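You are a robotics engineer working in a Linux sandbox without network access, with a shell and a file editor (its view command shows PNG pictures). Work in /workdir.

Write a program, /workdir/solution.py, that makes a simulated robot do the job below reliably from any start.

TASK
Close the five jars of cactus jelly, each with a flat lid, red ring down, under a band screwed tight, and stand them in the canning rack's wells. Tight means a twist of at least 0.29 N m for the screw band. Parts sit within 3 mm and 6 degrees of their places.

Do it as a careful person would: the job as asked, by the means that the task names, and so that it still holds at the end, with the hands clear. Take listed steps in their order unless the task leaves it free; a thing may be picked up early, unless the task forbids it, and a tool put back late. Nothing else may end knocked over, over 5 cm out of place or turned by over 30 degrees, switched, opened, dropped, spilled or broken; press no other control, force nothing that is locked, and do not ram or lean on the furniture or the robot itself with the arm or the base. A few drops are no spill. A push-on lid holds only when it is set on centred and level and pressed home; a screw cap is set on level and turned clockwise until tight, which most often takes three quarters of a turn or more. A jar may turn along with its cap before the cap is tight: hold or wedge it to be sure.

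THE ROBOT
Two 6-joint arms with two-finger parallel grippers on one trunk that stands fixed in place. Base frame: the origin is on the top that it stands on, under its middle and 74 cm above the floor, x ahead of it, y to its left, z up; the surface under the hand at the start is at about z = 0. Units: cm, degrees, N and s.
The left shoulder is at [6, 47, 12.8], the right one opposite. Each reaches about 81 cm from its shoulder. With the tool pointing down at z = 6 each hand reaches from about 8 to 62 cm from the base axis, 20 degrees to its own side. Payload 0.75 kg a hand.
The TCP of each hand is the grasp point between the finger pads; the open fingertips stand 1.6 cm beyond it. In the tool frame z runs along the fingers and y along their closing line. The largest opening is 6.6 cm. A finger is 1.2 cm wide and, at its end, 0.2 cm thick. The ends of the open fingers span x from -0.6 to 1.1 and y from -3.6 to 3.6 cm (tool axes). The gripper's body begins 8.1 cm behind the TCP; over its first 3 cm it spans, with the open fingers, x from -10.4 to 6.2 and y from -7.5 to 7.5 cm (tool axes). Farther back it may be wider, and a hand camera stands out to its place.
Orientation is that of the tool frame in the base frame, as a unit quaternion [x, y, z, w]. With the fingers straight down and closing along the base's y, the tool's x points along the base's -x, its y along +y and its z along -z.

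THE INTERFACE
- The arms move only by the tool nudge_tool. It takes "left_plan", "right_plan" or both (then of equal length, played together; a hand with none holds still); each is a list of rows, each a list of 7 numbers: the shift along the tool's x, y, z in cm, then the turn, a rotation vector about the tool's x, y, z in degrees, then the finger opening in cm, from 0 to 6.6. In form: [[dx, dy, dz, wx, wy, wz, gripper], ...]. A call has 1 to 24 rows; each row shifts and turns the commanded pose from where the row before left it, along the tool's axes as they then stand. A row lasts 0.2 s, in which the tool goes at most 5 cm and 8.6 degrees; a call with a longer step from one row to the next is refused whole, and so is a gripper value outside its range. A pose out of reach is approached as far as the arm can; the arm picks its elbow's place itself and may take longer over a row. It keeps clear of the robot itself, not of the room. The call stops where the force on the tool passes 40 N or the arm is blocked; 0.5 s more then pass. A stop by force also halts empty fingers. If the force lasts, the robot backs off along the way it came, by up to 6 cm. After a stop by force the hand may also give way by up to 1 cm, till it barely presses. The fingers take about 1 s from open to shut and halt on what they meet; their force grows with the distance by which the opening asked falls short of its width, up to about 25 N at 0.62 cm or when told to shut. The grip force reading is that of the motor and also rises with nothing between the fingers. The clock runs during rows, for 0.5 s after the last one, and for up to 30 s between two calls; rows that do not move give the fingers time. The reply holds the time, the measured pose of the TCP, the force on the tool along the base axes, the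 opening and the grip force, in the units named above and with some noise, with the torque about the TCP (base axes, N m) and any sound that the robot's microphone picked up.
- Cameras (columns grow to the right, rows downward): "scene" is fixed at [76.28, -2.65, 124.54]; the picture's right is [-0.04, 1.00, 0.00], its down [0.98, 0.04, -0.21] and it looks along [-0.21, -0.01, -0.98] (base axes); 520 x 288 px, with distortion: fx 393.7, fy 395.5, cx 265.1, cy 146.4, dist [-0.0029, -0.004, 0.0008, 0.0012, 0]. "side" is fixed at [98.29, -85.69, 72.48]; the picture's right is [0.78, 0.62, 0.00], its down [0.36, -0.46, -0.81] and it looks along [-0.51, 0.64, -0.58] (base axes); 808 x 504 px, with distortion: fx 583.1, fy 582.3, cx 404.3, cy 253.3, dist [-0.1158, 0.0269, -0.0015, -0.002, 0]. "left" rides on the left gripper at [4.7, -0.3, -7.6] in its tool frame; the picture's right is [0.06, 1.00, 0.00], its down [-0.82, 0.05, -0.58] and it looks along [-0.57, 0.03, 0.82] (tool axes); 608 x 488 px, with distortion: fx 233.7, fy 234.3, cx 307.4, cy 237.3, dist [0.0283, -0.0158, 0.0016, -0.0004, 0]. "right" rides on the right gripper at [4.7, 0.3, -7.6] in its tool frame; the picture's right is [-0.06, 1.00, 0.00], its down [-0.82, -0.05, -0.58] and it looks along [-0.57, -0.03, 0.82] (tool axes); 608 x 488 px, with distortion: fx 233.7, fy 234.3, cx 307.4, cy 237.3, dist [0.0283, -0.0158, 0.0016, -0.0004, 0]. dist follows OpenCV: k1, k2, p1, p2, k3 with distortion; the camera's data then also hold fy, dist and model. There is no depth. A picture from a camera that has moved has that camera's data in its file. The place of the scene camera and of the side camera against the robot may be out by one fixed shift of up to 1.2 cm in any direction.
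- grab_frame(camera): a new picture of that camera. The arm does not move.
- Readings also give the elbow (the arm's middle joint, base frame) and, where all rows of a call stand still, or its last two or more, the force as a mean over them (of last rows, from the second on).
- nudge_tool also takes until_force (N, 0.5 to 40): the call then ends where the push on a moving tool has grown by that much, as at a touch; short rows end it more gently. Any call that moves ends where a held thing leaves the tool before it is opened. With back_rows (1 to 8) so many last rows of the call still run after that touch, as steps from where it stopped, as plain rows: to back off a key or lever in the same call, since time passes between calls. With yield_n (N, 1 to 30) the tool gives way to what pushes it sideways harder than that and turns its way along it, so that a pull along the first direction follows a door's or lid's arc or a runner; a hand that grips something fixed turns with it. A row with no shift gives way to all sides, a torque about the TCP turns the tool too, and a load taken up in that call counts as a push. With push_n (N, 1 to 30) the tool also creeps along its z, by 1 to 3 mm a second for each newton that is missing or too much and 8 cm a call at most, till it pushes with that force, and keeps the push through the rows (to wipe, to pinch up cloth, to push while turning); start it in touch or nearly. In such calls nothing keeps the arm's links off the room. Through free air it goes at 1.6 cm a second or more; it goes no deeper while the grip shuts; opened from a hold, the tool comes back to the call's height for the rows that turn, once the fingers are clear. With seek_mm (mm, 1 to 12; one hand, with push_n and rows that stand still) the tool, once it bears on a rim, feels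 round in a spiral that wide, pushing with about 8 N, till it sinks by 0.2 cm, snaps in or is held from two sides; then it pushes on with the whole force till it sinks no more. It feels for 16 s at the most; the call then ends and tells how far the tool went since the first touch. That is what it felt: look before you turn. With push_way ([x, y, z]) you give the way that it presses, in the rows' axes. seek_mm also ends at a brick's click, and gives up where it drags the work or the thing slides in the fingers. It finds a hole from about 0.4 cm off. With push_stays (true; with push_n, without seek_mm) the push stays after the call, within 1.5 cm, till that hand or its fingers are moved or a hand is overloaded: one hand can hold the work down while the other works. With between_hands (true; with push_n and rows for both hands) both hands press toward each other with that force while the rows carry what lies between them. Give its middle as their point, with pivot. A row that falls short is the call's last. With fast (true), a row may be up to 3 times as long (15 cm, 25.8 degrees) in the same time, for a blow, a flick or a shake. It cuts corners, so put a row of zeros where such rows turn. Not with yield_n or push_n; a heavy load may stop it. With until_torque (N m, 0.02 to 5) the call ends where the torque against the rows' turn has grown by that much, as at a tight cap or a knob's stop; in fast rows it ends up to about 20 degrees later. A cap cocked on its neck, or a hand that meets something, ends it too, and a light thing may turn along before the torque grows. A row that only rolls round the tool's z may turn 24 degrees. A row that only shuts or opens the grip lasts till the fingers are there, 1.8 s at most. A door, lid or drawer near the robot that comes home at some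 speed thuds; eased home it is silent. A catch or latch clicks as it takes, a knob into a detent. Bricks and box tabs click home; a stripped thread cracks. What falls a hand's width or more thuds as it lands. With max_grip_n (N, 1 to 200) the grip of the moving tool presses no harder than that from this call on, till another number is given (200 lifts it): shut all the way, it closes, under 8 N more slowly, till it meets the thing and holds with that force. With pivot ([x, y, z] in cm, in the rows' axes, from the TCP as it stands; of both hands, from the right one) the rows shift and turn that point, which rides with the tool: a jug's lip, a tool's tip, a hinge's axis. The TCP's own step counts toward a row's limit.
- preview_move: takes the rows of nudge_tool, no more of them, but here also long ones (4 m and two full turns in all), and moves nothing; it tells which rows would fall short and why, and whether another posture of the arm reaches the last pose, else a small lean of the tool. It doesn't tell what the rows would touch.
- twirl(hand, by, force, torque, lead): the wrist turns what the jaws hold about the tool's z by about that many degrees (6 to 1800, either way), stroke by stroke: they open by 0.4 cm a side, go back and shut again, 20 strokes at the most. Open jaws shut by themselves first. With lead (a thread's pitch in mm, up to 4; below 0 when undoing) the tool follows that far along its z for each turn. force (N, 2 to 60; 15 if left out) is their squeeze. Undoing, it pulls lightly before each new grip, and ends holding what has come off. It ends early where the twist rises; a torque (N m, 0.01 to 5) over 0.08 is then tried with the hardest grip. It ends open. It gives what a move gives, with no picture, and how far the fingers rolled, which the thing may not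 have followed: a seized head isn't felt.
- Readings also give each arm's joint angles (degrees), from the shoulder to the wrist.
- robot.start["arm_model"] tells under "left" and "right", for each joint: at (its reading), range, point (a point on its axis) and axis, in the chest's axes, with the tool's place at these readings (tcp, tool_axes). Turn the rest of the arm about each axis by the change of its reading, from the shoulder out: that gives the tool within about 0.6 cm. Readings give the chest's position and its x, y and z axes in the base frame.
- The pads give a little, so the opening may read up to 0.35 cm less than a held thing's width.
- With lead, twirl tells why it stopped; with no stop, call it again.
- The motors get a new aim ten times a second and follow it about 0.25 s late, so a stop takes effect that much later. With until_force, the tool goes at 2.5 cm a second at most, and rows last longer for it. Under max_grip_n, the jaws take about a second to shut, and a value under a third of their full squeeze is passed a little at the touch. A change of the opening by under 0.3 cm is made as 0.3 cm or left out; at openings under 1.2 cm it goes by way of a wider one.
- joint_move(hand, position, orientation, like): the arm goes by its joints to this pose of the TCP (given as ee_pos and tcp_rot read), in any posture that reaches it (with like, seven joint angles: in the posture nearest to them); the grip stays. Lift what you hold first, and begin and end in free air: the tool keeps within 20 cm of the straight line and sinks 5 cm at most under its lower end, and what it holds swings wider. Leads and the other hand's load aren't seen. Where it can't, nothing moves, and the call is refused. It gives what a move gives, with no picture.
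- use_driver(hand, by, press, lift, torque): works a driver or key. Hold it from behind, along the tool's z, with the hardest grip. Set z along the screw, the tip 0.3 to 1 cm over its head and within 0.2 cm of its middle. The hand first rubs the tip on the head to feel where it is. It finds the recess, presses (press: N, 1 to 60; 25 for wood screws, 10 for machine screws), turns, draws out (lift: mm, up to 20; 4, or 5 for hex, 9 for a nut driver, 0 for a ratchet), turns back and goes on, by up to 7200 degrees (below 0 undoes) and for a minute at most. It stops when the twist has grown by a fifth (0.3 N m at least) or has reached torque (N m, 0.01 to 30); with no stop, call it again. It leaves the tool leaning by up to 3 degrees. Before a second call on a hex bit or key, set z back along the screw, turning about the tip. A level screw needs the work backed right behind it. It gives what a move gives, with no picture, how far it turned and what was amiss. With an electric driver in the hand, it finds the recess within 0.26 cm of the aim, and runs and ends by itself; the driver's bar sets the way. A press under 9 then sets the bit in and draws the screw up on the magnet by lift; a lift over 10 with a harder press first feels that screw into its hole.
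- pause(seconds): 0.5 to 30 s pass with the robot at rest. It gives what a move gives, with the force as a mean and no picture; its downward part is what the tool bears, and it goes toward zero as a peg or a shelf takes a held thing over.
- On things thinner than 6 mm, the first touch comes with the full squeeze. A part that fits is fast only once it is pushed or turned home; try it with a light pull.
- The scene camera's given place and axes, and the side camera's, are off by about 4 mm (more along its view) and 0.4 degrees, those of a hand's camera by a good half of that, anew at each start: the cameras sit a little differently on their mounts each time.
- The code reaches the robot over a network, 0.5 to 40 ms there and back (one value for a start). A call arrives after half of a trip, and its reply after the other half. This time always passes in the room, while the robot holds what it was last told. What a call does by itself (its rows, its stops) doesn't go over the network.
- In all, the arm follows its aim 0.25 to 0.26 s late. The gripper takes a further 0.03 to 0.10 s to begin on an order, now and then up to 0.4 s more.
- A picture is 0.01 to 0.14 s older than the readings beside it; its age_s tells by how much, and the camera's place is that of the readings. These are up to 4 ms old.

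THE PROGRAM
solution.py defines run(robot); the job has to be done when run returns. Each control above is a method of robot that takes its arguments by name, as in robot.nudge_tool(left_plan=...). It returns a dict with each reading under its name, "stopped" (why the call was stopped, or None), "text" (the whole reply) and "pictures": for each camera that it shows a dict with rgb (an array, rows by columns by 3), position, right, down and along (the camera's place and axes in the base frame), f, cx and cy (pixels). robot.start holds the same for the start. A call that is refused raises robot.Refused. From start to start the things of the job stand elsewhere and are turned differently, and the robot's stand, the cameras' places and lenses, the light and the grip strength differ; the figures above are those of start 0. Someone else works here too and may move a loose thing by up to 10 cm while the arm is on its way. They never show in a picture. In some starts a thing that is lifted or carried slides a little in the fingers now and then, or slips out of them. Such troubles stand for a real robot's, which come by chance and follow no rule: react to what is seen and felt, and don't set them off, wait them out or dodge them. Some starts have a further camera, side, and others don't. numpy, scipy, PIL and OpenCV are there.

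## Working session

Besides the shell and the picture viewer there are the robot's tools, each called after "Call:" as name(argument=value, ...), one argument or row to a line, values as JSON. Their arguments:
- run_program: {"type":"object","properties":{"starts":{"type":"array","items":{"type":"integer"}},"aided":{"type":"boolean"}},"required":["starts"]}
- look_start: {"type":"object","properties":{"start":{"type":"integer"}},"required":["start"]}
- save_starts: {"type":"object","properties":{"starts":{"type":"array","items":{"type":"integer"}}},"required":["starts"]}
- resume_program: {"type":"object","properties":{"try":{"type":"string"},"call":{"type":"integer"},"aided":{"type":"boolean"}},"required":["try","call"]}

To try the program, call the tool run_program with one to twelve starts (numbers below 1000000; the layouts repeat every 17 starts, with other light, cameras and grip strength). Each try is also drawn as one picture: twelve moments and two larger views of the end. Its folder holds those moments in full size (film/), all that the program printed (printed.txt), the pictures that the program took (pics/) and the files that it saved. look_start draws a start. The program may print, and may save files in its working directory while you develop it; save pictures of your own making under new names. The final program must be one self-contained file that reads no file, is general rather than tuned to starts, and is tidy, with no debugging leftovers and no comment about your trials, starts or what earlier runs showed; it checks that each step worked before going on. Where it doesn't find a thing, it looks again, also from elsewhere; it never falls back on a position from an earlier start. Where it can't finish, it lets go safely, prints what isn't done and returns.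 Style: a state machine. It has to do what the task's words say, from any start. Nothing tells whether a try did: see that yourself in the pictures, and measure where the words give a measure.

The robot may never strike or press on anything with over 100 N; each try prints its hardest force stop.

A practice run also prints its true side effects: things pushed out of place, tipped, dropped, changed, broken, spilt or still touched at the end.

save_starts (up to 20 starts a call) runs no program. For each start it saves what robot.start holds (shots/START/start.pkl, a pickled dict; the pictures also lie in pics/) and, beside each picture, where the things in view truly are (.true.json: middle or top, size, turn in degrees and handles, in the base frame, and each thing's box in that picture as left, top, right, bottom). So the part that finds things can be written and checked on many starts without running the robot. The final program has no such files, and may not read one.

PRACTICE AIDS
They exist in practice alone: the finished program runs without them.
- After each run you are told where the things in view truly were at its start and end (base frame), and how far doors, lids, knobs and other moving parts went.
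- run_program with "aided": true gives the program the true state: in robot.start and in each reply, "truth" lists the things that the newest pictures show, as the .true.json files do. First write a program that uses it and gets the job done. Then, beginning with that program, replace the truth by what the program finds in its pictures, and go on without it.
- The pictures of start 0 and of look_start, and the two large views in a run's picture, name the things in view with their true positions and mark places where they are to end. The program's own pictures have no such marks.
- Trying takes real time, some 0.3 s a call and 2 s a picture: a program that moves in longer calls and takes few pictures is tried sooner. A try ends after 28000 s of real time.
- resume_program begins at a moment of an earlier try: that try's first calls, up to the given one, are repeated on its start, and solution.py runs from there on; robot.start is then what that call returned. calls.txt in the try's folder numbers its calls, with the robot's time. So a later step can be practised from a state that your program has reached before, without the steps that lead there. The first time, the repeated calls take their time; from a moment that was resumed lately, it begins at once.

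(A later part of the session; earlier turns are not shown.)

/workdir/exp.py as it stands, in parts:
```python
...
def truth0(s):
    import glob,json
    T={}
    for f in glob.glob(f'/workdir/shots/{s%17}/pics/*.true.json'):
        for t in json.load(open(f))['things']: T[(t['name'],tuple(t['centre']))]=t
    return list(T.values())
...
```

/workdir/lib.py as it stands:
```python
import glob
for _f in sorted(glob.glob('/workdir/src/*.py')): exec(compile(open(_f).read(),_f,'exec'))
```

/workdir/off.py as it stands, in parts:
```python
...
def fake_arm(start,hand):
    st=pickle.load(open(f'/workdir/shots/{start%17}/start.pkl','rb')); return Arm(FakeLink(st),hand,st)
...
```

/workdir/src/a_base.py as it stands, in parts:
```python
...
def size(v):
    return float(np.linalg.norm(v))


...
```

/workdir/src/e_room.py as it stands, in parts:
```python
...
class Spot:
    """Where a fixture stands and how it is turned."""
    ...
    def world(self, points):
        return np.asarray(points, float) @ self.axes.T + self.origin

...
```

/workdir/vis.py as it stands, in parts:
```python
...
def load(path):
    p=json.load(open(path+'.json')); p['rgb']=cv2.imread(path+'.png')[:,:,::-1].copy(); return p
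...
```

```bash
cd /workdir; cat src/d_find.py src/e_room.py; cat exp.py off.py
```

```text
# ---------------------------------------------------------------- finding the parts

USUAL_TOP = {"lid": 2.58, "band": 2.65, "jar": 10.6}


def kind_by_colour(shot, centre, normal=UP):
    red, _, grey = colour_shares(shot, centre, normal, [0.6, 1.4, 2.1])
    _, gold_rim, grey_rim = colour_shares(shot, centre, normal, [3.0, 3.2, 3.4])
    if gold_rim > 0.35:
        return "band"
    if red > 0.15:
        return "jar"
    return "lid" if min(grey, grey_rim) > 0.5 else None


def parts_in(shot, kinds, rough=False):
    """The parts of these kinds that a picture shows: (kind, sighting). Rough, while the camera's tilt is unknown."""
    found = []
    for centre, score in zip(*round_things(shot, USUAL_TOP[kinds[0]], 36)):
        kind, distance = kind_by_colour(shot, centre), size(centre - shot.origin)
        if score > 0.45 and kind in kinds:
            deep = 0.1 * distance if rough else 1.2
            seen = locate(shot, kind, centre, UP, 1.0, deep, 8.0)
            if seen.quality > 0.35 and seen.shown > 0.4:
                found.append((kind, seen))
    return found


def on_plane(shot, point, height):
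    """Where the line of sight through a point meets a level plane."""
    way = point - shot.origin
    return shot.origin + way * (height - shot.origin[2]) / way[2]


def adjust(arm, shots, kinds, label):
    """Calibrates an arm by pictures of the parts as they lie; gives each part's kind and place."""
    earlier, places = list(arm.model.sightings), {}
    for rough in (True, False):
        arm.model.sightings = list(earlier)
        for shot in shots:
            arm.place(shot)
            for kind, seen in parts_in(shot, kinds, rough):
                at = on_plane(shot, seen.centre, USUAL_TOP[kind])
                near = [key for key in places if key[:2] == (label, kind) and apart(places[key], at) < 4.5]
                key = near[0] if near else (label, kind, shot.q.tobytes(), at.tobytes())
                if seen.shown > 0.6 and size(at - shot.origin) < (33 if rough else 38):
                    arm.note(shot, key, USUAL_TOP[kind], seen)
            if rough and arm.model.sightings:
                places = arm.model.calibrate()
    return arm.model.calibrate() if arm.model.sightings else {}


# ---------------------------------------------------------------- the fixtures

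CARD_SIZE, CARD_LEAN = (30.4, 42.0), 28.0
MAT_SIZE, MAT_TOP = (32.8, 40.2), 1.0
BOARD_SIZE = (33.0, 27.6)
RACK_RADIUS, RACK_FLOOR = 12.3, 0.8
WELL_CIRCLE, WELL_RADIUS, WELL_HEIGHT = 8.35, 3.78, 3.65


class Spot:
    """Where a fixture stands and how it is turned."""

    def __init__(self, x, y, yaw=0.0, quality=0.0):
        self.origin, self.yaw, self.axes, self.quality = np.array([x, y, 0.0]), yaw, turn(UP, yaw), quality

    def world(self, points):
        return np.asarray(points, float) @ self.axes.T + self.origin

    def local(self, points):
        return (np.asarray(points, float) - self.origin) @ self.axes

    def shifted(self, by):
        return Spot(*(self.origin + by)[:2], self.yaw, self.quality)


def frame_outline(length, width):
    """Points round a rectangle and the outward way at each."""
    run = np.linspace(-0.46, 0.46, 16)[:, None]
    sides = [(sign * a * depth / 2 + run * b * breadth, sign * a + 0 * run)
             for a, b, depth, breadth in ((EX, EY, length, width), (EY, EX, width, length)) for sign in (1, -1)]
    return np.vstack([side[0] for side in sides]), np.vstack([side[1] for side in sides])


def outline(name):
    if name == "rack":
        return RACK_RADIUS * spokes(UP, 48) + RACK_FLOOR * UP, spokes(UP, 48)
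    if name == "card":
        points, outward = frame_outline(*CARD_SIZE)
        lean, low = turn(EY, 90 - CARD_LEAN), points[:, 0] > -0.15 * CARD_SIZE[0]
        return (points[low] - CARD_SIZE[0] / 2 * EX) @ lean.T, outward[low] @ lean.T
    points, outward = frame_outline(*(MAT_SIZE if name == "mat" else BOARD_SIZE))
    return points + MAT_TOP * UP, outward


def fit_outline(shot, name, middle, spans):
    """Finds a pale fixture on the wooden top, by the step in colour round it; spans are x, y and turn."""
    points, outward = outline(name)
    r, g, b = np.moveaxis(cv2.GaussianBlur(shot.image, (0, 0), 0.8), 2, 0)
    warmth = np.where((r + g + b > 130) & (shot.clear > 0), (r - b + 2 * (r - g)) / (r + g + b + 30), np.nan)
    best, spans = np.array(middle, float), np.array(spans, float)
    for step in (1.2, 0.4, 0.15):
        steps = np.array([step, step, 2.5 * step])
        xs, ys, yaws = (at + gap * np.arange(-(span // gap), span // gap + 1) for at, span, gap in zip(best, spans, steps))
        places, found = np.array(list(itertools.product(xs, ys, [0.0])))[:, None], []
        for yaw in yaws:
            inner, outer = (shot.pick(warmth, shot.project(places + (points + side * (0.3 + step / 2) * outward) @ turn(UP, yaw).T))
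                            for side in (-1, 1))
            score = np.mean(np.tanh(np.nan_to_num(outer - inner) / 0.05), 1)
            found.append((score.max(), *places[score.argmax(), 0, :2], yaw))
        quality, *best = max(found)
        spans = np.minimum(spans, 1.5 * steps)
    return Spot(*best, quality)
from lib import *
import pickle,time
np.set_printoptions(precision=2,suppress=True,linewidth=170)
NAME={'flat lid':'lid','screw band':'band','jelly jar':'jar'}
def truth0(s):
    import glob,json
    T={}
    for f in glob.glob(f'/workdir/shots/{s%17}/pics/*.true.json'):
        for t in json.load(open(f))['things']: T[(t['name'],tuple(t['centre']))]=t
    return list(T.values())
class Lab:
    def __init__(s,robot,T=None,saved=False):
        s.link=Link(robot); st=robot.start
        if 'arm_model' not in st or saved:
            st0,cal=pickle.load(open('/workdir/w/lab.pkl','rb'))
            if saved!='errors': st=st0
            else: cal={h:(v[0],[],[],6.6) for h,v in cal.items()}
            s.link.call('pause',seconds=.5)
        else: cal=None
        s.st=st
        s.L=Arm(s.link,'left',st); s.R=Arm(s.link,'right',st); s.T=T or s.link.truth
        if cal:
            for a in (s.L,s.R):
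                a.model.error,a.model.sightings,a.camera_errors,a.opening=cal[a.hand]; a.restart()
                if a.width<6.55 and a.read('finger_force')>3: a.opening=max(0,a.width-.62)
                elif a.width<6.55: a.opening=a.width
    def save(s):
        pickle.dump((s.st,{a.hand:(a.model.error,a.model.sightings,a.camera_errors,6.6) for a in (s.L,s.R)}),open('/workdir/w/lab.pkl','wb'))
    def survey(s,a,poses,kinds):
        shots=[]
        for x,y,z,dist,pitch,roll,yaw in poses:
            c=np.array([x,y,z],float); r=attitude(a.facing(c)+yaw,pitch,roll); p=c-r@[4.7-.14*dist,0,.99*dist-7.6]
            if a.line(p,r) is None: print('no reach',c,p); continue
            a.go(p,r,step=4.5,spin_step=8); shots.append(a.look(True))
        pickle.dump([(x.q,x.image.astype(np.uint8),x.clear,x.origin,x.axes,x.tool,x.focal,x.middle,x.dist) for x in shots],open('shots_%s.pkl'%a.hand,'wb'))
        P=adjust(a,shots,kinds,0); print(a.hand,len(a.model.sightings),a.model.error,a.model.fitness); return P
    def left_survey(s): return s.survey(s.L,[(40,25,2,28,0,0,0),(42,40,2,26,0,60,0),(48,35,2,24,0,130,0),(48,30,2,24,10,60,0),(56,32,2,26,25,0,0),(48,30,2,24,15,-60,0),(45,35,2,24,0,-130,0),(42,30,2,22,20,-60,40),(45,28,2,22,25,0,-30)],('lid','band'))
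    def right_survey(s): return s.survey(s.R,[(42,-36,10,26,5,0,0),(45,-42,10,24,5,-60,0),(48,-40,10,22,5,-130,0),(50,-36,10,24,15,-60,0),(56,-38,10,26,35,0,0),(50,-36,10,24,15,60,0),(46,-40,10,22,5,130,0),(48,-38,10,22,25,50,-30),(48,-38,10,22,30,0,30)],('jar',))
    def show(s,a,tag=''):
        p,r=a.pose; l=s.link.reading
        print(s.link.count,tag,a.hand[0],'p',p,'z',r[:,2],'F',a.read('contact_force'),'T',a.read('ft_torque'),'w',a.width,a.read('finger_force'),[(k,v) for k,v in l.items() if 'sound' in k or 'hear' in k] or '')
    def near(s,kind,p,fresh=False):
        if fresh: s.link.call('grab_frame',camera='side' if 'side' in s.st['pictures'] else 'scene')
        return min([t for t in s.link.truth if NAME.get(t['name'],t['name'])==kind],key=lambda t:size(np.array(t['centre'][:len(p)])-p))
    def tell(s,kind,p,fresh=False):
        t=s.near(kind,p,fresh); print('     T',kind,t['centre'],'yaw',t['yaw'],'tilt',t['tilt'],{k:v for k,v in t.items() if k not in('name','centre','yaw','tilt','size','foot_top_z','box')} or ''); return t
    def see(s,a,kind,c,n=UP,**k):
        sh=a.look(); o=locate(sh,kind,c,n,**k); p,r=sh.tool; s.shot=sh
        print(s.link.count,'see',kind,o.centre,o.normal,'q %.2f %.2f'%(o.quality,o.shown),'in tool',(o.centre-p)@r); return o
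CORNER=np.array([TIP_FRONT,0,TIP_Z])
def put(a,pt,c,r,**k):
    "tool point pt to world c"
    return a.go(np.array(c,float)-r@pt,r,point=np.array(pt,float),**k)
def view(a,c,r,dist):
    return put(a,[4.7-.14*dist,0,.99*dist-7.6],c,r,step=4.5)
def side(b,name='side'): b.link.call('grab_frame',camera=name)
def ring(c,n,r,h=0): return c+h*n+r*spokes(n,24)
def in_tool(sh,o): p,r=sh.tool; return (o.centre-p)@r,o.normal@r
def pinch_band(b,a,c,pitch=15,side_=1,depth=.55):
    yaw=a.facing(c); r=attitude(yaw,pitch)
    put(a,CORNER,at_height(c,7),r); o=b.see(a,'band',c,reach=2.5); c=o.centre
    tip=np.array([.4,0,TIP_Z]); g=c-side_*3.25*r[:,1]-(depth-.5*np.sin(pitch*RADIAN))*UP
    a.opening=2.6; put(a,tip,g+1.5*UP,r,exact=.1); put(a,tip,g,r,step=.7,exact=.08); o=b.see(a,'band',c,reach=.6)
    a.fingers(0); b.show(a,'pinched'); a.shift(3*UP,step=1); o=b.see(a,'band',c+3*UP,reach=1,lean=10); return in_tool(b.shot,o)
def level(r,n): return swing(r@n,UP)@r
def carry_jar(b,a,c,to,pitch=40,h=6):
    yaw=a.facing(c); r=attitude(yaw,pitch); f=heading(yaw)
    view(a,c,attitude(yaw,25),17); c=b.see(a,'jar',c,reach=2).centre
    g=c-(9.6-h)*UP-.82*f
    put(a,CORNER,g-3*f+5*UP,r); put(a,CORNER,g-1.2*f,r,exact=.08); put(a,CORNER,g+.15*f,r,step=.4)
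    a.fingers(5.7); b.show(a,'jar closed'); put(a,CORNER,g+12*UP,r,step=2)
    yaw=a.facing(to); f=heading(yaw); g2=to-(9.6-h)*UP-.82*f
    mid=np.array([44,-10,g[2]+12]); put(a,CORNER,mid,attitude(a.facing(mid),pitch+10)@turn(EY,10)); r=attitude(yaw,pitch)
    put(a,CORNER,g2+5*UP,r); put(a,CORNER,g2+.8*UP,r,exact=.1); put(a,CORNER,g2-.1*UP,r,step=.3); b.show(a,'jar down'); a.fingers(6.6); a.shift(-2*f,step=1); b.tell('jar',to[:2],True); a.shift(-2*f+10*UP)
def take_lid(b,a,c,pitch=20,off=.85):
    yaw=a.facing(c); r=attitude(yaw,pitch); f=heading(yaw)
    put(a,CORNER,at_height(c,6)-off*f,r); c=b.see(a,'lid',c,reach=2.5).centre
    g=c-off*f-.55*UP
    put(a,CORNER,g-.8*f+.2*UP,r,step=1.5); put(a,CORNER,g,r,exact=.06); b.see(a,'lid',c,reach=.6)
    a.fingers(5.9); b.show(a,'lid closed'); a.shift(3*UP,step=1); o=b.see(a,'lid',c+3*UP,reach=1,lean=10); return in_tool(b.shot,o)
PAD=np.array([.4,0,TIP_Z])
def hide_held(sh,held,r,h):
    p,R=sh.tool; c=p+R@held[0]; n=R@held[1]
    sh.hide(np.vstack([ring(c,n,r),ring(c,n,r,-h)]),3)
def neck_grip(b,a,c,pitch=35,h=8.1):
    yaw=a.facing(c); r=attitude(yaw,pitch); f=heading(yaw)
    view(a,c,attitude(yaw,25),17); c=b.see(a,'jar',c,reach=2).centre
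    g=c-(9.6-h)*UP
    put(a,PAD,g-3*f+3*UP,r); put(a,PAD,g-2*f,r,exact=.06); b.show(a,'before'); put(a,PAD,g,r,step=.5); b.show(a,'in')
    a.fingers(5.6); b.show(a,'neck closed'); p,R=a.pose
    return (c-p)@R,UP@R
def on_top(b,a,held,c,r,above,**k):
    r=level(r,held[1]); put(a,held[0],c+above*UP,r,**k); return r
def take_lid(b,a,c,pitch=20,off=.7):
    yaw=a.facing(c); r=attitude(yaw,pitch); f=heading(yaw)
    put(a,CORNER,at_height(c,6)-1.5*f,r); c=b.see(a,'lid',c,reach=2.5).centre
    g=c-off*f-.5*UP
    put(a,CORNER,g-1.1*f,r,step=1.5,exact=.07); put(a,CORNER,g,r,step=.4,learn=False); b.see(a,'lid',c,reach=.6)
    a.fingers(5.9); b.show(a,'lid closed'); a.shift(3*UP,step=1); o=b.see(a,'lid',c+3*UP,reach=1,lean=10); return in_tool(b.shot,o)
def take_lid(b,a,c,pitch=20,off=.5):
    yaw=a.facing(c); r=attitude(yaw,pitch); f=heading(yaw)
    put(a,CORNER,at_height(c,6)-1.5*f,r); c=b.see(a,'lid',c,reach=2.5).centre
    g=c-off*f-.6*UP
    put(a,CORNER,g-1.2*f,r,step=1.5,exact=.07); put(a,CORNER,g,r,step=.4,exact=.1); b.see(a,'lid',c,reach=.6)
    a.fingers(5.7); b.show(a,'lid closed'); a.shift(3*UP,step=1); o=b.see(a,'lid',c+3*UP,reach=1,lean=10); assert a.width>6; return in_tool(b.shot,o)
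def closed_pick(b,a,c,pitch=65,h=6.8,tilt=10,push=.25,say=None):
    yaw=a.facing(c); f=heading(yaw); r=attitude(yaw,pitch); lat=heading(yaw+90)
    g=c-(10.02-h)*UP-.78*f
    put(a,CORNER,g-3*f+3*UP,r); put(a,CORNER,g-1.0*f,r,exact=.06); say('before'); b.link.call('grab_frame',camera='right'); print(g); put(a,CORNER,g-.5*f,r,step=.3); say('near'); put(a,CORNER,g+push*f,r,step=.3,learn=False); say('touch'); b.link.call('grab_frame',camera='right')
    a.fingers(5.7); say('closed')
    p,R=a.pose; foot=np.array([.78,0,-h]); foot=p+R@CORNER+.78*f-h*UP; held=((foot-p)@R,UP@R)
    edge=(foot+3.39*f-p)@R; r=turn(lat,tilt)@r
    put(a,edge,foot+3.39*f+.3*UP,r,step=.5,spin_step=2.5); say('tilted'); a.load=4; a.shift(4.5*UP,step=1.2); say('lifted')
    return held
def hold_pose(a,held,w,d,tilt,pitch):
    yaw=a.facing(w); r=attitude(yaw,pitch-tilt); n=r@held[1]
    return w-d*n,r
from exp import *
import glob
def load_shots(run,hand):
    out=[]
    for q,im,clear,o,ax,tool,f,m,d in pickle.load(open(glob.glob(f'/workdir/runs/{run}*')[0]+f'/shots_{hand}.pkl','rb')):
        s=Shot.__new__(Shot); s.q,s.image,s.clear,s.origin,s.axes,s.tool,s.focal,s.middle,s.dist=q,im.astype(np.float32),clear,o,ax,tool,f,m,d; s.slope_cache={}; out.append(s)
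    return out
class FakeLink:
    def __init__(s,st): s.reading=st
def fake_arm(start,hand):
    st=pickle.load(open(f'/workdir/shots/{start%17}/start.pkl','rb')); return Arm(FakeLink(st),hand,st)
def sheet(ims,cols,name='w/a.png'):
    H=max(i.shape[0] for i in ims);W=max(i.shape[1] for i in ims); out=np.zeros((H*((len(ims)+cols-1)//cols),W*cols,3),np.uint8)
    for k,i in enumerate(ims): out[k//cols*H:k//cols*H+i.shape[0],k%cols*W:k%cols*W+i.shape[1]]=i
    cv2.imwrite('/workdir/'+name,out[:,:,::-1])
```

```bash
cd /workdir; cat w/s35.py; echo ------; cat w/s40.py; echo ------; cat w/s43.py; echo -----; cat solution.py; cat mont.py
```

```text
import sys; sys.path.insert(0,'/workdir')
from exp import *
def run(robot):
    b=Lab(robot,saved=True); a=b.L; a.opening=4.4
    c=np.array([36.9,17.2,11.3]); yaw=a.facing(c); TIP=np.array([0.3,0,TIP_Z])
    a.go(a.pose[0]+1*UP)
    for roll in (80,0,-80,-160): put(a,TIP,c+4*UP,attitude(yaw,0,roll))
    r=a.aim[1]; c=b.see(a,'band',c,reach=1).centre
    put(a,TIP,c+.6*UP,r,exact=.05); c=c-.5*UP; put(a,TIP,c+.1*UP,r,step=.2,learn=False); print('CALL',b.link.count)
    K=np.array([4,4.4,4.,1e9,1e9,1e9])
    S=dict(shift=np.zeros(3),tilt=np.zeros(3),roll=-160.,F=0.,z=0.)
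    def cmd(roll,F):
        R=to_matrix(S['tilt'])@attitude(yaw,0,roll); g=c+S['shift']
        q0=a.q.copy(); q0[5]=a.q[5]-(roll-S['roll'])
        q=a.model.solve(g-R@TIP,R,q0,TIP)[0]; p,_,pts,ax=a.model.true_chain(q)
        tau=a.model.jacobian(g,pts,ax)[:3].T@(-F*UP)/RADIAN/100
        return q+a.bias+tau/K+np.sign(tau)*BACKLASH*[0,1,1,0,0,0]
    def step(roll,F,tag=''):
        n=max(2,int(abs(roll-S['roll'])/8)+1)
        cs=[cmd(S['roll']+(roll-S['roll'])*k/n,S['F']+(F-S['F'])*k/n) for k in range(1,n+1)]
        ok=a.send(cs+[cs[-1]]*3); S['roll'],S['F']=roll,F
        p,R=a.pose; Fr,T=a.read('contact_force'),a.read('ft_torque'); e=p+R@TIP-c
        t=b.near('band',c,True); j=b.near('jar',c[:2])
        print('%4d %2d'%(roll,F),'e',e,'z',R[:2,2]/RADIAN,'F',Fr,'Tt',T@R,'band',t['centre'][2],t['yaw'],t['tilt'],'jar',j['centre'][:2],j['yaw'],j['tilt'],'w',a.width,b.link.reading.get('sound',''))
        return ok,e,T@R,R,Fr
    for F in (4,10): step(-160,F)
    print('open',a.fingers(6.6),a.read('finger_force'))
    step(-160,20); b.link.call('grab_frame',camera='left')
    for roll in [-130,-100,-70,-40]+list(range(-20,101,10)):
        ok,e,T,R,Fr=step(roll,20); S['tilt']+=R[:,0]*T[0]*.3; S['shift'][:2]-=.2*e[:2]; S['shift'][2]=e[2]
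        if not ok: break
    a.fingers(4.4)
    step(S['roll'],0)
    a.restart(); a.go(a.pose[0]+3*UP)
------
import sys; sys.path.insert(0,'/workdir')
from exp import *
def run(robot):
    b=Lab(robot,saved=True); a=b.R; a.opening=6.6
    def say(tag):
        j=b.near('jar',[42,8],True); k=b.near('canning rack',[45,-4]); p,R=a.pose
        print(b.link.count,tag,'corner',p+R@CORNER,'w',a.width,a.read('finger_force'),'F',a.read('contact_force'),'jar',j['centre'],j['tilt'],'rack',k['centre'][:2],k['yaw'],b.link.reading.get('sound',''))
    c=np.array([37.5,16.4,11.05]); a.go(a.pose[0]+6*UP)
    view(a,c,attitude(a.facing(c),48),17); c=b.see(a,'band',c,reach=2).centre
    P,TL=65,10
    held=closed_pick(b,a,c,P,6.8,TL,say=say); b.link.call('grab_frame',camera='right'); print('CALL',b.link.count,held)
    w=np.array([46.19,-4.8,3.8])+8.33*heading(181.2+72*3); print(w,apart(w,a.shoulder))
    put(a,held[0],*hold_pose(a,held,w,-1.8,TL,P),step=2.5); say('over'); a.settle(.08,held[0]); say('settled'); b.link.call('grab_frame',camera='right')
    put(a,held[0],*hold_pose(a,held,w,1.2,TL,P),step=.5); say('in')
    put(a,held[0],*hold_pose(a,held,w,2.6,2,P),step=.5,spin_step=2); say('righted')
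    put(a,held[0],*hold_pose(a,held,w,3.6,0,P),step=.4,learn=False); say('down')
    a.fingers(6.6); say('open'); f=heading(a.facing(w))
    a.shift(-.8*f-1.2*UP,step=.4); say('off'); a.shift(-2*f+1*UP,step=1); say('back'); a.shift(-2*f+8*UP); say('up')
------
import sys; sys.path.insert(0,'/workdir')
from exp import *
def run(robot):
    b=Lab(robot,saved=True); a=b.R; a.opening=6.6
    c=np.array([37.62,16.21,11.41]); a.go(a.pose[0]+6*UP); yaw=a.facing(c); f=heading(yaw); lat=heading(yaw+90)
    def state():
        j=b.near('jar',[37,17],True); t=b.near('lid',np.array(j['centre'])+4*UP); return np.array(j['centre']),unit(np.array(t['centre'])-j['centre']),j['tilt']
    def say(tag):
        j,n,t=state(); p,R=a.pose
        print('  %s w %.2f jar fore %.0f side %.0f (%d) z %.1f | hand %.1f roll %.1f yaw %.1f q4,5 %.0f %.0f'%(tag,a.width,n@f/RADIAN,n@lat/RADIAN,t,j[2],angle_between(R[:,2],-UP),R[2,1]/RADIAN,bearing(R[:,2])-yaw,*a.q[3:5]),(p+R@CORNER-c)@np.array([f,lat,UP]).T)
    for pitch,h,tilt in ((75,6.5,15),(70,6.5,20),(60,6.5,15),(70,6.5,12),(55,6.5,20)):
        print(pitch,h,tilt)
        c=at_height(state()[0]+[.82,-.99,0],11.41); r=attitude(yaw,pitch)
        edge=c-10.02*UP+3.39*f
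        def at(t): return edge+turn(lat,t)@(h*UP-(3.39+.78)*f)
        put(a,CORNER,at(0)-3*f+2*UP,r); put(a,CORNER,at(0)-1*f,r,exact=.1); put(a,CORNER,at(0),r,step=.3); 
        for t in np.linspace(0,tilt,4)[1:]: put(a,CORNER,at(t),r,step=.25,point=CORNER) if 0 else put(a,CORNER,at(t),r,step=.25)
        say('pushed'); a.fingers(5.7); say('closed'); a.load=4
        put(a,CORNER,at(tilt)+3*UP,r,step=1); say('lifted')
        if a.width<6: return
        put(a,CORNER,at(tilt)+3*UP-4*f+3*lat,r,step=5); put(a,CORNER,at(tilt)+3*UP,r,step=5); say('shaken')
        if a.width<6: return
        put(a,CORNER,at(tilt)+.5*UP,r,step=1); a.load=0; put(a,CORNER,at(tilt),r,step=.3); put(a,CORNER,at(tilt/2),r,step=.3); put(a,CORNER,at(2),r,step=.3); a.fingers(6.6); put(a,CORNER,at(0)-1*f-.7*UP,r,step=.3); put(a,CORNER,at(0)-3*f+1*UP,r,step=1); say('left')
-----
import sys; sys.path.insert(0,'/workdir')
from exp import *
def run(robot):
    b=Lab(robot,saved='errors'); a=b.R; out=[]
    cam=Shot(b.link.call('grab_frame',camera='side')['pictures']['side'])
    a.go(a.pose[0]+8*UP)
    c=np.array([55,-40,36.]); v=unit(c-cam.origin); yaw=bearing(v)-90
    for roll in (0,45,90,-45,-90):
        r=attitude(yaw,75,roll)
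        put(a,[0,0,-8],c,r); s=Shot(b.link.call('grab_frame',camera='side')['pictures']['side']); out.append((s.__dict__,a.q,a.pose,a.model.true_chain(a.q)[2]))
    pickle.dump(out,open('hand.pkl','wb'))
import sys,glob,cv2,numpy as np
# mont.py run cols scale [crop=x0,y0,x1,y1] names...
run=sorted(glob.glob('/workdir/runs/%s*'%sys.argv[1]))[-1]; cols=int(sys.argv[2]); sc=float(sys.argv[3]); names=sys.argv[4:]
crop=None
if names and names[0].startswith('crop='): crop=list(map(int,names[0][5:].split(','))); names=names[1:]
fs=[]
for n in names or ['']:
    fs+=[f for f in sorted(glob.glob(run+'/pics/*%s*.png'%n)) if n or '/000_' not in f]
ims=[]
for f in fs:
    im=cv2.imread(f)
    if crop: im=im[crop[1]:crop[3],crop[0]:crop[2]]
    im=cv2.resize(im,None,fx=sc,fy=sc,interpolation=cv2.INTER_CUBIC if sc>1 else cv2.INTER_AREA)
    cv2.putText(im,f.split('/')[-1][:-4],(3,14),0,0.5,(0,255,0),1); ims.append(im)
H=max(i.shape[0] for i in ims);W=max(i.shape[1] for i in ims)
out=np.zeros((H*((len(ims)+cols-1)//cols),W*cols,3),np.uint8)
for k,i in enumerate(ims): out[k//cols*H:k//cols*H+i.shape[0],k%cols*W:k%cols*W+i.shape[1]]=i
cv2.imwrite('/workdir/w/a.png',out); print(len(ims),out.shape)
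```

View /workdir/start0/pics/000_side.png

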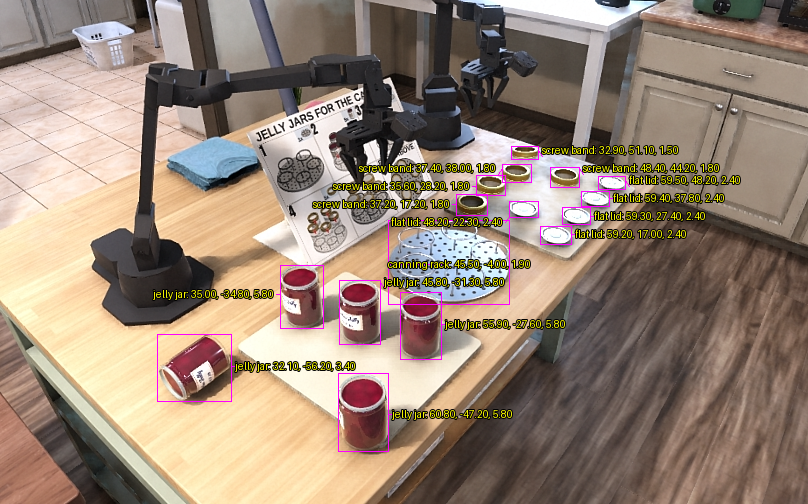

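View /workdir/start0/pics/000_scene.png

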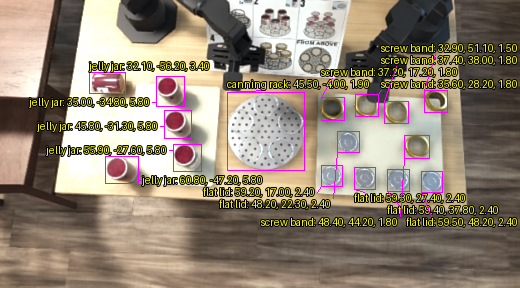

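```bash
cd /workdir; cat > t15.py <<'E'
from off import *
F=pickle.load(open('w/fix.pkl','rb'))
SL,SR=np.array([6,47.]),np.array([6,-47.])
for s in range(17):
    T=truth0(s); f=F[s]; st=pickle.load(open(f'shots/{s}/start.pkl','rb'))
    rk=[t for t in T if 'rack' in t['name']]
    rk=rk[0] if rk else dict(centre=f['rack'],yaw=None)
    c=np.array(rk['centre'][:2]); m=Spot(*f['mat'])
    corner=m.world([-MAT_SIZE[0]/2,-MAT_SIZE[1]/2,0])
    print(s,'card',np.round(f['card']),'rack',c,rk['yaw'],'dL %.0f dR %.0f'%(size(c-SL),size(c-SR)),'matcorner',corner[:2].round(),'%.0f'%f['mat'][2],'side' in st['pictures'])
    print('    jars',[tuple(round(v) for v in t['centre'][:2]) for t in T if 'jar' in t['name']])
    print('    lids',[tuple(round(v) for v in t['centre'][:2]) for t in T if 'lid' in t['name']],'bands',[tuple(round(v) for v in t['centre'][:2]) for t in T if 'band' in t['name']])
a=fake_arm(0,'left'); print(a.model.points,a.model.axes,a.model.limits,a.model.zero,a.model.tool)
E
python3 t15.py
```

```text
0 card [26. -3. -2.] rack [45.5 -4. ] 92.0 dL 65 dR 58 matcorner [32. 13.] -0 True
    jars [(61, -47), (56, -28), (46, -31), (32, -56), (35, -35)]
    lids [(59, 17), (59, 27), (59, 38), (60, 48), (48, 22)] bands [(37, 17), (36, 28), (37, 38), (33, 51), (48, 44)]
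1 card [ 29. -14.  -2.] rack [ 51. -10.] 90.0 dL 73 dR 58 matcorner [36.  7.] -1 True
    jars [(48, -53), (63, -47), (52, -40), (38, -54), (36, -38)]
    lids [(63, 11), (63, 21), (64, 32), (64, 42), (52, 16)] bands [(39, 9), (36, 21), (42, 32), (42, 48), (53, 37)]
2 card [30. -5. -9.] rack [55.5 -9. ] 93.0 dL 75 dR 62 matcorner [39.  6.] 3 True
    jars [(68, -49), (58, -35), (40, -53), (39, -42), (47, -31)]
    lids [(66, 12), (65, 23), (65, 33), (64, 43), (54, 17)] bands [(44, 11), (43, 26), (53, 26), (39, 44), (54, 38)]
3 card [27. -2.  1.] rack [52.1 -4.1] 3.0 dL 69 dR 63 matcorner [32. 12.] 2 True
    jars [(51, -49), (62, -28), (61, -47), (34, -26), (46, -23)]
    lids [(59, 18), (59, 28), (58, 39), (58, 49), (48, 23)] bands [(37, 17), (34, 27), (36, 38), (33, 48), (47, 43)]
4 card [32. -4.  1.] rack [48.2 -8.7] 89.0 dL 70 dR 57 matcorner [35.  7.] -3 True
    jars [(50, -29), (43, -48), (67, -29), (64, -63), (40, -30)]
    lids [(62, 10), (62, 21), (63, 31), (63, 42), (51, 16)] bands [(40, 11), (43, 21), (41, 32), (39, 44), (52, 47)]
5 card [ 32. -12.   7.] rack [ 48.9 -11.1] 87.0 dL 72 dR 56 matcorner [37.  8.] 2 True
    jars [(49, -54), (61, -30), (61, -51), (39, -52), (42, -37)]
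    lids [(64, 13), (64, 24), (63, 34), (63, 44), (53, 18)] bands [(39, 11), (35, 23), (41, 33), (36, 46), (53, 38)]
6 card [ 29. -10.   2.] rack [50.8 -7.8] 179.0 dL 71 dR 60 matcorner [35.  8.] -0 True
    jars [(68, -53), (63, -38), (54, -43), (40, -46), (53, -53)]
    lids [(62, 13), (62, 24), (62, 34), (62, 44), (51, 18)] bands [(40, 13), (36, 24), (49, 29), (34, 44), (46, 44)]
7 card [ 31. -10.  -3.] rack [ 49.3 -11.5] 84.0 dL 73 dR 56 matcorner [35.  7.] -2 True
    jars [(53, -36), (68, -33), (51, -54), (42, -47), (28, -38)]
    lids [(62, 11), (63, 22), (63, 32), (63, 42), (52, 17)] bands [(40, 35), (40, 14), (51, 26), (51, 47), (52, 38)]
8 card [ 31. -12.   6.] rack [54.5 -9.8] 87.0 dL 75 dR 61 matcorner [37.  6.] 1 True
    jars [(55, -52), (57, -29), (68, -34), (42, -51), (43, -33)]
    lids [(64, 12), (64, 22), (64, 32), (64, 43), (53, 17)] bands [(42, 11), (42, 22), (42, 32), (39, 44), (53, 38)]
9 card [27. -4.  0.] rack [44.7 -3.4] 91.0 dL 64 dR 58 matcorner [30. 14.] -1 True
    jars [(58, -49), (61, -32), (32, -32), (47, -45), (42, -25)]
    lids [(58, 18), (58, 28), (58, 38), (59, 49), (47, 23)] bands [(36, 18), (30, 28), (49, 33), (31, 52), (46, 50)]
10 card [ 29. -14.   6.] rack [ 54.2 -10.1] -92.0 dL 75 dR 61 matcorner [35.  8.] -1 True
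    jars [(51, -40), (66, -34), (51, -28), (48, -53), (40, -30)]
    lids [(62, 13), (63, 23), (63, 33), (63, 44), (52, 18)] bands [(40, 13), (37, 22), (52, 30), (38, 47), (53, 43)]
11 card [33.  0.  0.] rack [ 53.7 -10.9] 87.0 dL 75 dR 60 matcorner [38.  5.] 1 True
    jars [(64, -48), (59, -37), (52, -53), (27, -53), (42, -37)]
    lids [(65, 10), (65, 20), (65, 31), (65, 41), (54, 15)] bands [(43, 10), (43, 20), (43, 31), (39, 46), (52, 43)]
12 card [ 30.  -8. -12.] rack [50.8 -9.2] 88.0 dL 72 dR 59 matcorner [37.  6.] -1 True
    jars [(41, -51), (55, -30), (55, -48), (44, -42), (66, -44)]
    lids [(64, 10), (64, 21), (65, 31), (65, 42), (53, 16)] bands [(42, 11), (53, 27), (38, 23), (41, 37), (54, 37)]
13 card [ 29. -11.  -2.] rack [57.1 -9.4] 179.0 dL 76 dR 63 matcorner [37.  5.] 3 True
    jars [(53, -39), (68, -29), (48, -49), (64, -38), (57, -52)]
    lids [(64, 11), (64, 21), (63, 32), (62, 42), (53, 16)] bands [(42, 10), (36, 20), (35, 31), (40, 41), (52, 41)]
14 card [ 32. -16.   1.] rack [52.3 -9.3] 90.0 dL 73 dR 60 matcorner [38.  5.] 3 True
    jars [(66, -43), (38, -40), (62, -33), (46, -51), (51, -30)]
    lids [(65, 11), (64, 21), (64, 32), (63, 42), (54, 16)] bands [(43, 10), (42, 20), (39, 31), (40, 46), (54, 42)]
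15 card [30.  6.  2.] rack [47.9 -4.5] 91.0 dL 66 dR 60 matcorner [33.  9.] 3 True
    jars [(32, -35), (47, -23), (57, -49), (45, -58), (33, -58)]
    lids [(60, 16), (60, 26), (60, 37), (59, 47), (49, 21)] bands [(38, 15), (38, 25), (38, 38), (31, 51), (42, 50)]
16 card [30. -6. -5.] rack [ 48.7 -11.3] 92.0 dL 72 dR 56 matcorner [35.  5.] -2 True
    jars [(56, -54), (69, -29), (59, -33), (38, -52), (44, -39)]
    lids [(62, 9), (63, 19), (63, 30), (64, 40), (52, 14)] bands [(40, 10), (38, 21), (41, 32), (39, 42), (53, 45)]
[[ 6.01 47.02  7.99]
 [ 6.01 47.02 12.79]
 [12.1  41.97 42.34]
 [27.47 29.23 43.4 ]
 [35.16 22.86 43.94]
 [34.99 23.   33.46]] [[ 0.    0.   -1.  ]
 [ 0.64  0.77  0.  ]
 [ 0.64  0.77  0.  ]
 [-0.77  0.64 -0.05]
 [ 0.64  0.77 -0.  ]
 [ 0.02 -0.01  1.  ]] [[-175.  175.]
 [-104.   70.]
 [   2.  178.]
 [-175.  175.]
 [-105.  126.]
 [-175.  175.]] [39.65  3.75 83.2   0.01 94.25 39.33] (array([34.85, 23.12, 23.97]), array([[-1.  ,  0.  , -0.02],
       [ 0.  ,  1.  ,  0.01],
       [ 0.02,  0.01, -1.  ]]))
```

```bash
cd /workdir; cat t10.py | head -40; ls runs | tail -30; ls runs/029_start0/pics | head -30; cat runs/034_start0/printed.txt | tail -32
```

```text
from off import *
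from scipy.optimize import minimize
S=load_shots('038','right')
def wells(x): return [np.array([x[0],x[1],x[5]])+x[3]*heading(x[2]+72*k) for k in range(5)]
def score(x,blur):
    t=0
    for s in S:
        for c in wells(x):
            for rho in (x[6],-x[6]):
                _,px,out,_=edge_pixels(s,(x[4],0,rho,ALL),c,UP,60); ok=s.shows(px)
                if ok.sum()<3 or s.depth(c)<6: continue
                st=np.maximum(s.edge_strength(px[ok][:,None],out[ok],GREY,0,blur),0); t+=np.sum(st/(st+5))
    return -t
best=min(((score([45.5+dx,-4+dy,y,8.3,3.75,3.65,.15],2.2),dx,dy,y) for dx in(-.5,0,.5) for dy in(-.8,-.4,0) for y in range(174,192,3))); print(best)
x=np.array([45.5+best[1],-4+best[2],best[3],8.3,3.75,3.65,.15])
for blur in (2.2,1.4,.8):
    x=minimize(score,x,args=(blur,),method='Nelder-Mead',options=dict(initial_simplex=np.vstack([x,x+np.diag([.2,.2,1.5,.2,.1,.2,.03])*blur/2]),maxfev=500)).x; print(x)
ims=[]
for s in S:
    im=cv2.resize(s.image.astype(np.uint8),None,fx=2,fy=2,interpolation=cv2.INTER_CUBIC)
    EDGES['well']=[(x[4],0,x[6],ALL,GREY,0),(x[4],0,-x[6],ALL,GREY,0)]
    for c in wells(x):
        if s.depth(c)>6:
            draw(s,'well',Sighting(c,UP),im,2); o=locate(s,'well',c,UP,.4,.3,1); print((o.centre-c),round(o.quality,2),round(o.shown,2),end=' | ')
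    print()
    EDGES['plate']=[(12.4,0,0,ALL,GREY,0)]
    for z,col in((.3,(255,0,0)),(1,(0,0,255))): draw(s,'plate',Sighting(np.array([x[0],x[1],z]),UP),im,2,colour=col)
    ims.append(im[:620,100:1116])
sheet([ims[0],ims[1],ims[3],ims[4]],2)
022_start0
023_start0
024_start0
025_start0
025_start102
025_start17
025_start34
026_start0
026_start102
027_start0
028_start0
029_start0
030_start0
031_start0
032_start0
033_start0
034_start0
035_start0
036_start0
037_start0
038_start0
039_start0
040_start0
041_start0
041_start1
041_start2
042_start0
043_start0
044_start0
045_start0
061_left.json
061_left.png
067_left.json
067_left.png
073_left.json
073_left.png
077_left.json
077_left.png
084_left.json
084_left.png
091_left.json
091_left.png
096_left.json
096_left.png
101_left.json
101_left.png
102_side.json
102_side.png
104_left.json
104_left.png
108_left.json
108_left.png
109_side.json
109_side.png
113_left.json
113_left.png
120_left.json
120_left.png
124_left.json
124_left.png
7 see band [36.95 17.1  11.43] [ 0.01 -0.01  1.  ] q 0.75 1.00 in tool [0.56 0.06 5.5 ]
CALL 9
-160 10 e [-0.02 -0.1   0.  ] z [-0.28  0.1 ] F [-1.5  2.1 10.5] Tt [-0.13  0.17  0.  ] band 10.4 118.0 0 jar [36.8, 17.1] 46.0 0 dq 0.33 
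-160 20 e [-0.01 -0.11 -0.  ] z [-0.27  0.1 ] F [ 3.6 -2.5 23.9] Tt [-0.53 -0.03  0.08] band 10.4 118.0 0 jar [36.8, 17.1] 46.0 0 dq 0.33 
-160 28 e [ 0.   -0.11 -0.02] z [-0.25  0.07] F [ 5.9 -4.5 33.6] Tt [-0.56  0.06  0.13] band 10.4 118.0 0 jar [36.8, 17.1] 46.0 0 dq 0.34 
-130 28 e [-0.08 -0.06 -0.04] z [-0.23  0.04] F [-2.1  1.4 27.3] Tt [-0.28  0.21 -0.17] band 10.4 89.0 0 jar [36.8, 17.1] 46.0 0 dq -0.17 
-100 28 e [-0.13 -0.   -0.08] z [-0.01  0.02] F [-1.4 -0.3 30.4] Tt [-0.51  0.07 -0.12] band 10.3 59.0 0 jar [36.8, 17.1] 46.0 0 dq -0.33 
 -70 28 e [-0.06  0.05 -0.12] z [-0.22  0.1 ] F [-2.6  1.5 29. ] Tt [-0.24  0.12 -0.16] band 10.3 29.0 0 jar [36.8, 17.1] 45.0 0 dq -0.29 
 -50 28 e [-0.06  0.05 -0.16] z [-0.4   0.29] F [-4.5  6.3 28.2] Tt [ 0.09 -0.02 -0.15] band 10.2 9.0 0 jar [36.8, 17.1] 45.0 0 dq -0.04 
 -40 28 e [-0.05  0.06 -0.17] z [-0.35  0.21] F [-4.1  3.4 29.8] Tt [ 0.06  0.02 -0.17] band 10.2 -1.0 0 jar [36.8, 17.1] 45.0 0 dq -0.18 
 -30 28 e [-0.05  0.06 -0.18] z [-0.33  0.19] F [-4.7  4.1 28.9] Tt [ 0.07  0.04 -0.13] band 10.2 -11.0 0 jar [36.8, 17.1] 45.0 0 dq -0.05 
 -20 28 e [-0.05  0.06 -0.19] z [-0.35  0.22] F [-5.9  5.5 28.4] Tt [ 0.12  0.   -0.17] band 10.2 -21.0 0 jar [36.8, 17.1] 45.0 0 dq -0.35 
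 -10 28 e [-0.03  0.1  -0.19] z [-0.39  0.21] F [-5.4  5.9 29.1] Tt [ 0.03 -0.02 -0.18] band 10.2 -31.0 0 jar [36.8, 17.1] 45.0 0 dq -0.13 
   0 28 e [-0.04  0.11 -0.21] z [-0.48  0.29] F [-6.5  5.6 28.6] Tt [-0.03 -0.05 -0.4 ] band 10.2 -38.0 0 jar [36.8, 17.1] 45.0 0 dq -0.77 
  10 28 e [-0.07  0.21 -0.24] z [-0.8   0.53] F [-3.6  2.3 33.1] Tt [-0.18  0.31 -0.33] band 10.2 -39.0 0 jar [36.8, 17.1] 44.0 0 dq -0.55 
  20 28 e [ 0.05  0.16 -0.25] z [-0.5   0.41] F [-3.2  2.1 31.6] Tt [ 0.16  0.17 -0.36] band 10.2 -41.0 0 jar [36.8, 17.1] 44.0 0 dq -0.82 
  30 28 e [ 0.14  0.1  -0.25] z [-0.44  0.27] F [-2.5  2.9 32.2] Tt [-0.22  0.16 -0.4 ] band 10.2 -41.0 0 jar [36.8, 17.1] 44.0 0 dq -0.26 
  40 28 e [ 0.18  0.2  -0.26] z [-0.52  0.5 ] F [-3.   4.3 31.8] Tt [-0.14  0.13 -0.39] band 10.2 -42.0 0 jar [36.8, 17.1] 43.0 0 dq -0.63 
  50 28 e [ 0.21 -0.03 -0.21] z [-0.36  0.08] F [ 0.8 -1.1 33.1] Tt [ 0.14  0.14 -0.42] band 10.2 -43.0 0 jar [36.8, 17.1] 43.0 0 dq -0.65 
  60 28 e [ 0.15 -0.15 -0.22] z [-0.33  0.13] F [ 2.1 -2.  32.7] Tt [ 0.04  0.12 -0.42] band 10.2 -43.0 0 jar [36.8, 17.1] 43.0 0 dq -0.79 
  70 28 e [ 0.05 -0.32 -0.24] z [-0.31  0.07] F [ 5.2 -6.2 35. ] Tt [ 0.1   0.15 -0.46] band 10.2 -44.0 0 jar [36.8, 17.1] 42.0 0 dq -0.95 
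  80 28 e [-0.03 -0.4  -0.25] z [-0.47  0.01] F [ 2.6 -5.6 35.5] Tt [ 0.21  0.16 -0.44] band 10.2 -44.0 0 jar [36.8, 17.1] 42.0 0 dq -0.47 
  90 28 e [-0.22 -0.6  -0.25] z [-0.45 -0.16] F [ 4.3 -7.4 35.2] Tt [ 0.24  0.04 -0.46] band 10.2 -45.0 0 jar [36.8, 17.1] 41.0 0 dq -0.98 
 100 28 e [-0.37 -0.57 -0.23] z [-0.64 -0.19] F [ 4.6 -7.5 35.7] Tt [ 0.37  0.13 -0.41] band 10.2 -45.0 0 jar [36.8, 17.1] 41.0 0 dq -0.72 
 110 28 e [-0.2  -0.36 -0.23] z [-0.6   0.03] F [ 1.1 -4.4 31.4] Tt [-0.31  0.14 -0.29] band 10.2 -46.0 0 jar [36.8, 17.1] 41.0 0 dq -0.25 
 120 28 e [-0.22 -0.24 -0.24] z [-0.5  -0.05] F [ 4.4 -8.1 35.4] Tt [ 0.37  0.12 -0.47] band 10.2 -46.0 0 jar [36.8, 17.1] 40.0 0 dq -0.66 
 130 28 e [-0.09 -0.14 -0.22] z [-0.55 -0.03] F [ 2.  -4.7 34.2] Tt [ 0.14  0.1  -0.4 ] band 10.2 -47.0 0 jar [36.8, 17.1] 40.0 0 dq -0.51 
 140 28 e [ 0.02 -0.06 -0.22] z [-0.46  0.04] F [ 1.4 -4.6 32.9] Tt [-0.06  0.1  -0.44] band 10.2 -47.0 0 jar [36.8, 17.2] 39.0 0 dq -0.53 
 140  0 e [ 0.02 -0.05 -0.19] z [-0.46  0.04] F [ 1.8 -4.   1. ] Tt [ 0.04 -0.03 -0.11] band 10.2 -47.0 0 jar [36.8, 17.2] 39.0 0 dq 0.04 
```

```bash
cd /workdir; python3 mont.py 029 3 0.8 061_left 067_left 073_left 077_left 084_left 091_left 096_left 101_left 104_left 108_left 113_left 120_left
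```

```text
12 (1560, 1458, 3)
```

View /workdir/w/a.png

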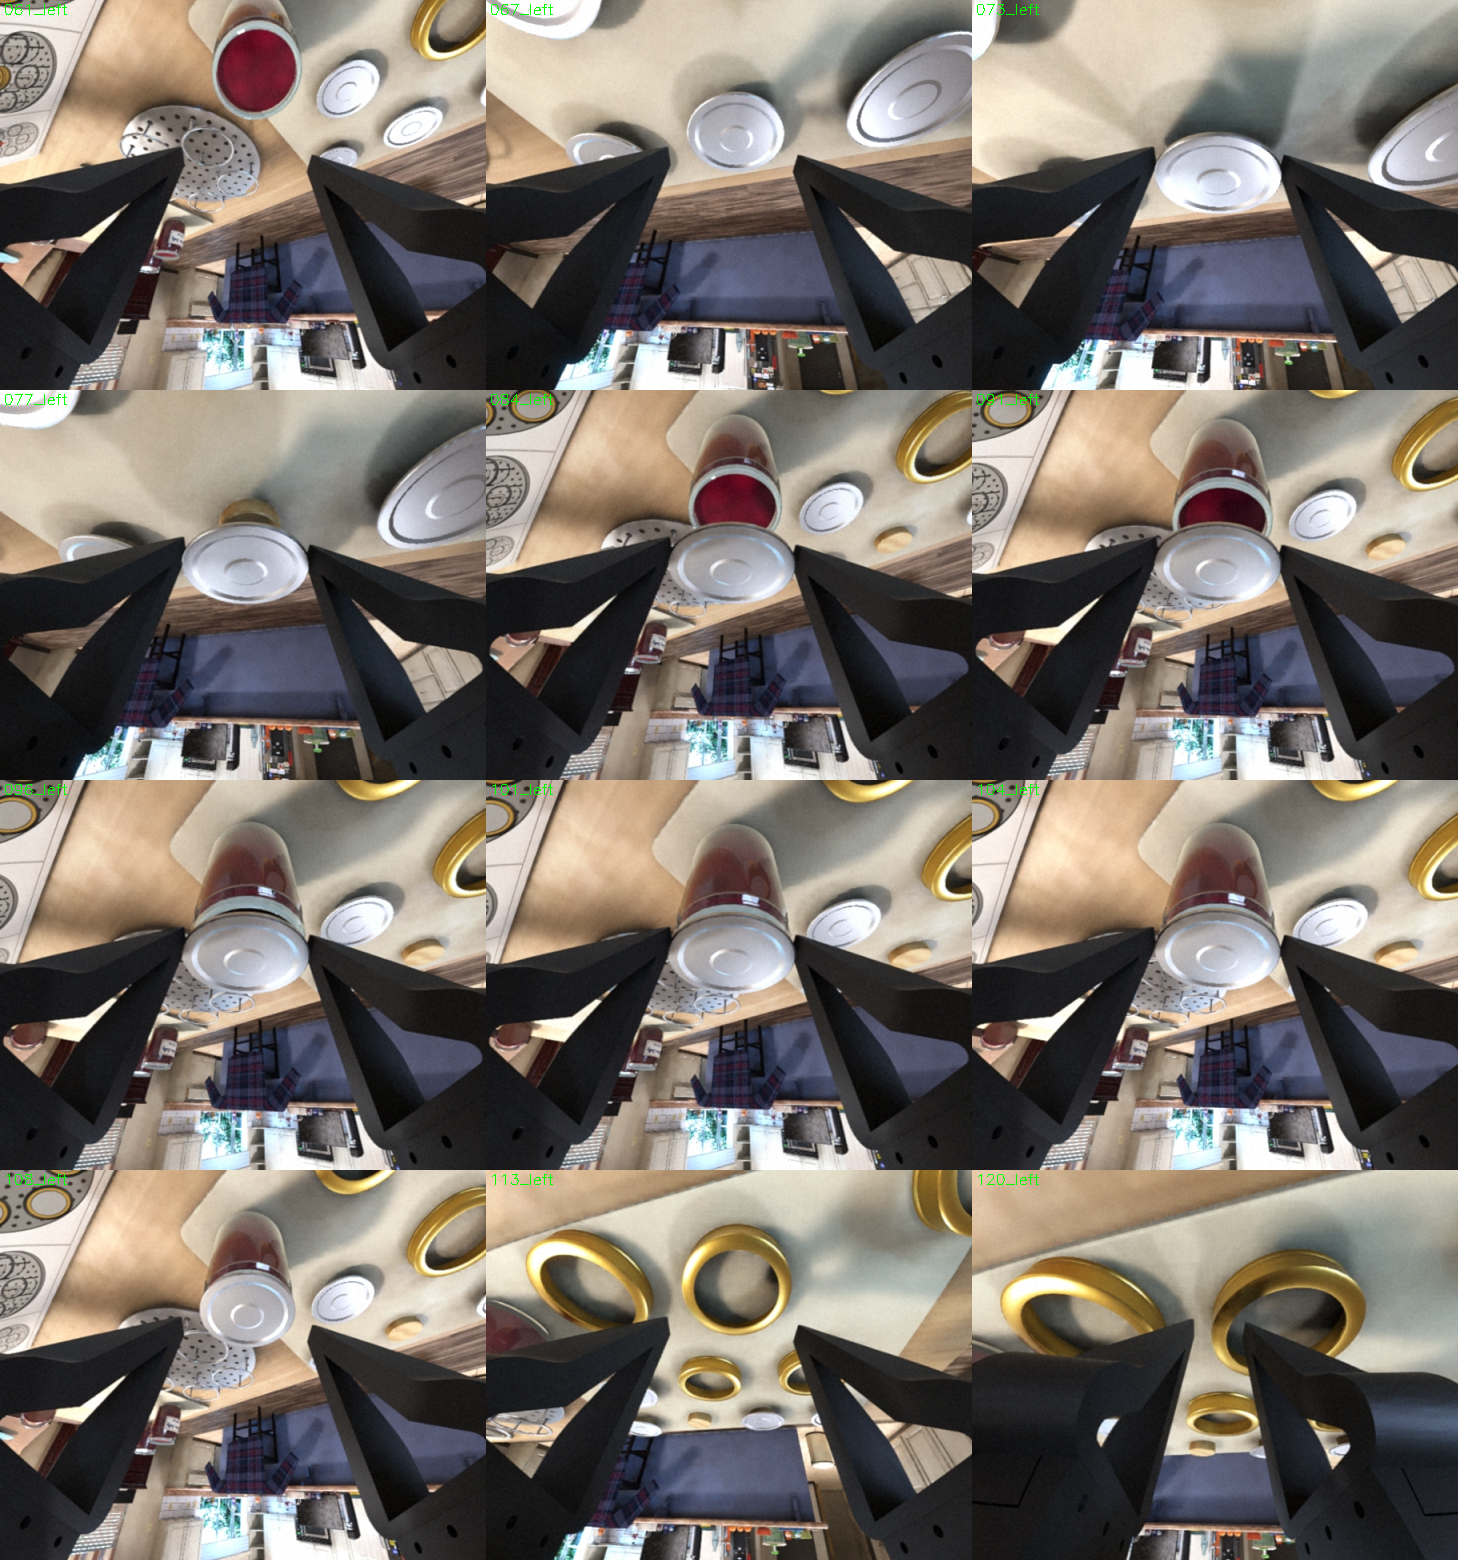

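```bash
cd /workdir; ls runs/040_start0/pics | grep right.png;  python3 mont.py 040 3 1.0 right
```

```text
322_right.png
326_right.png
344_right.png
351_right.png
4 (976, 1824, 3)
```

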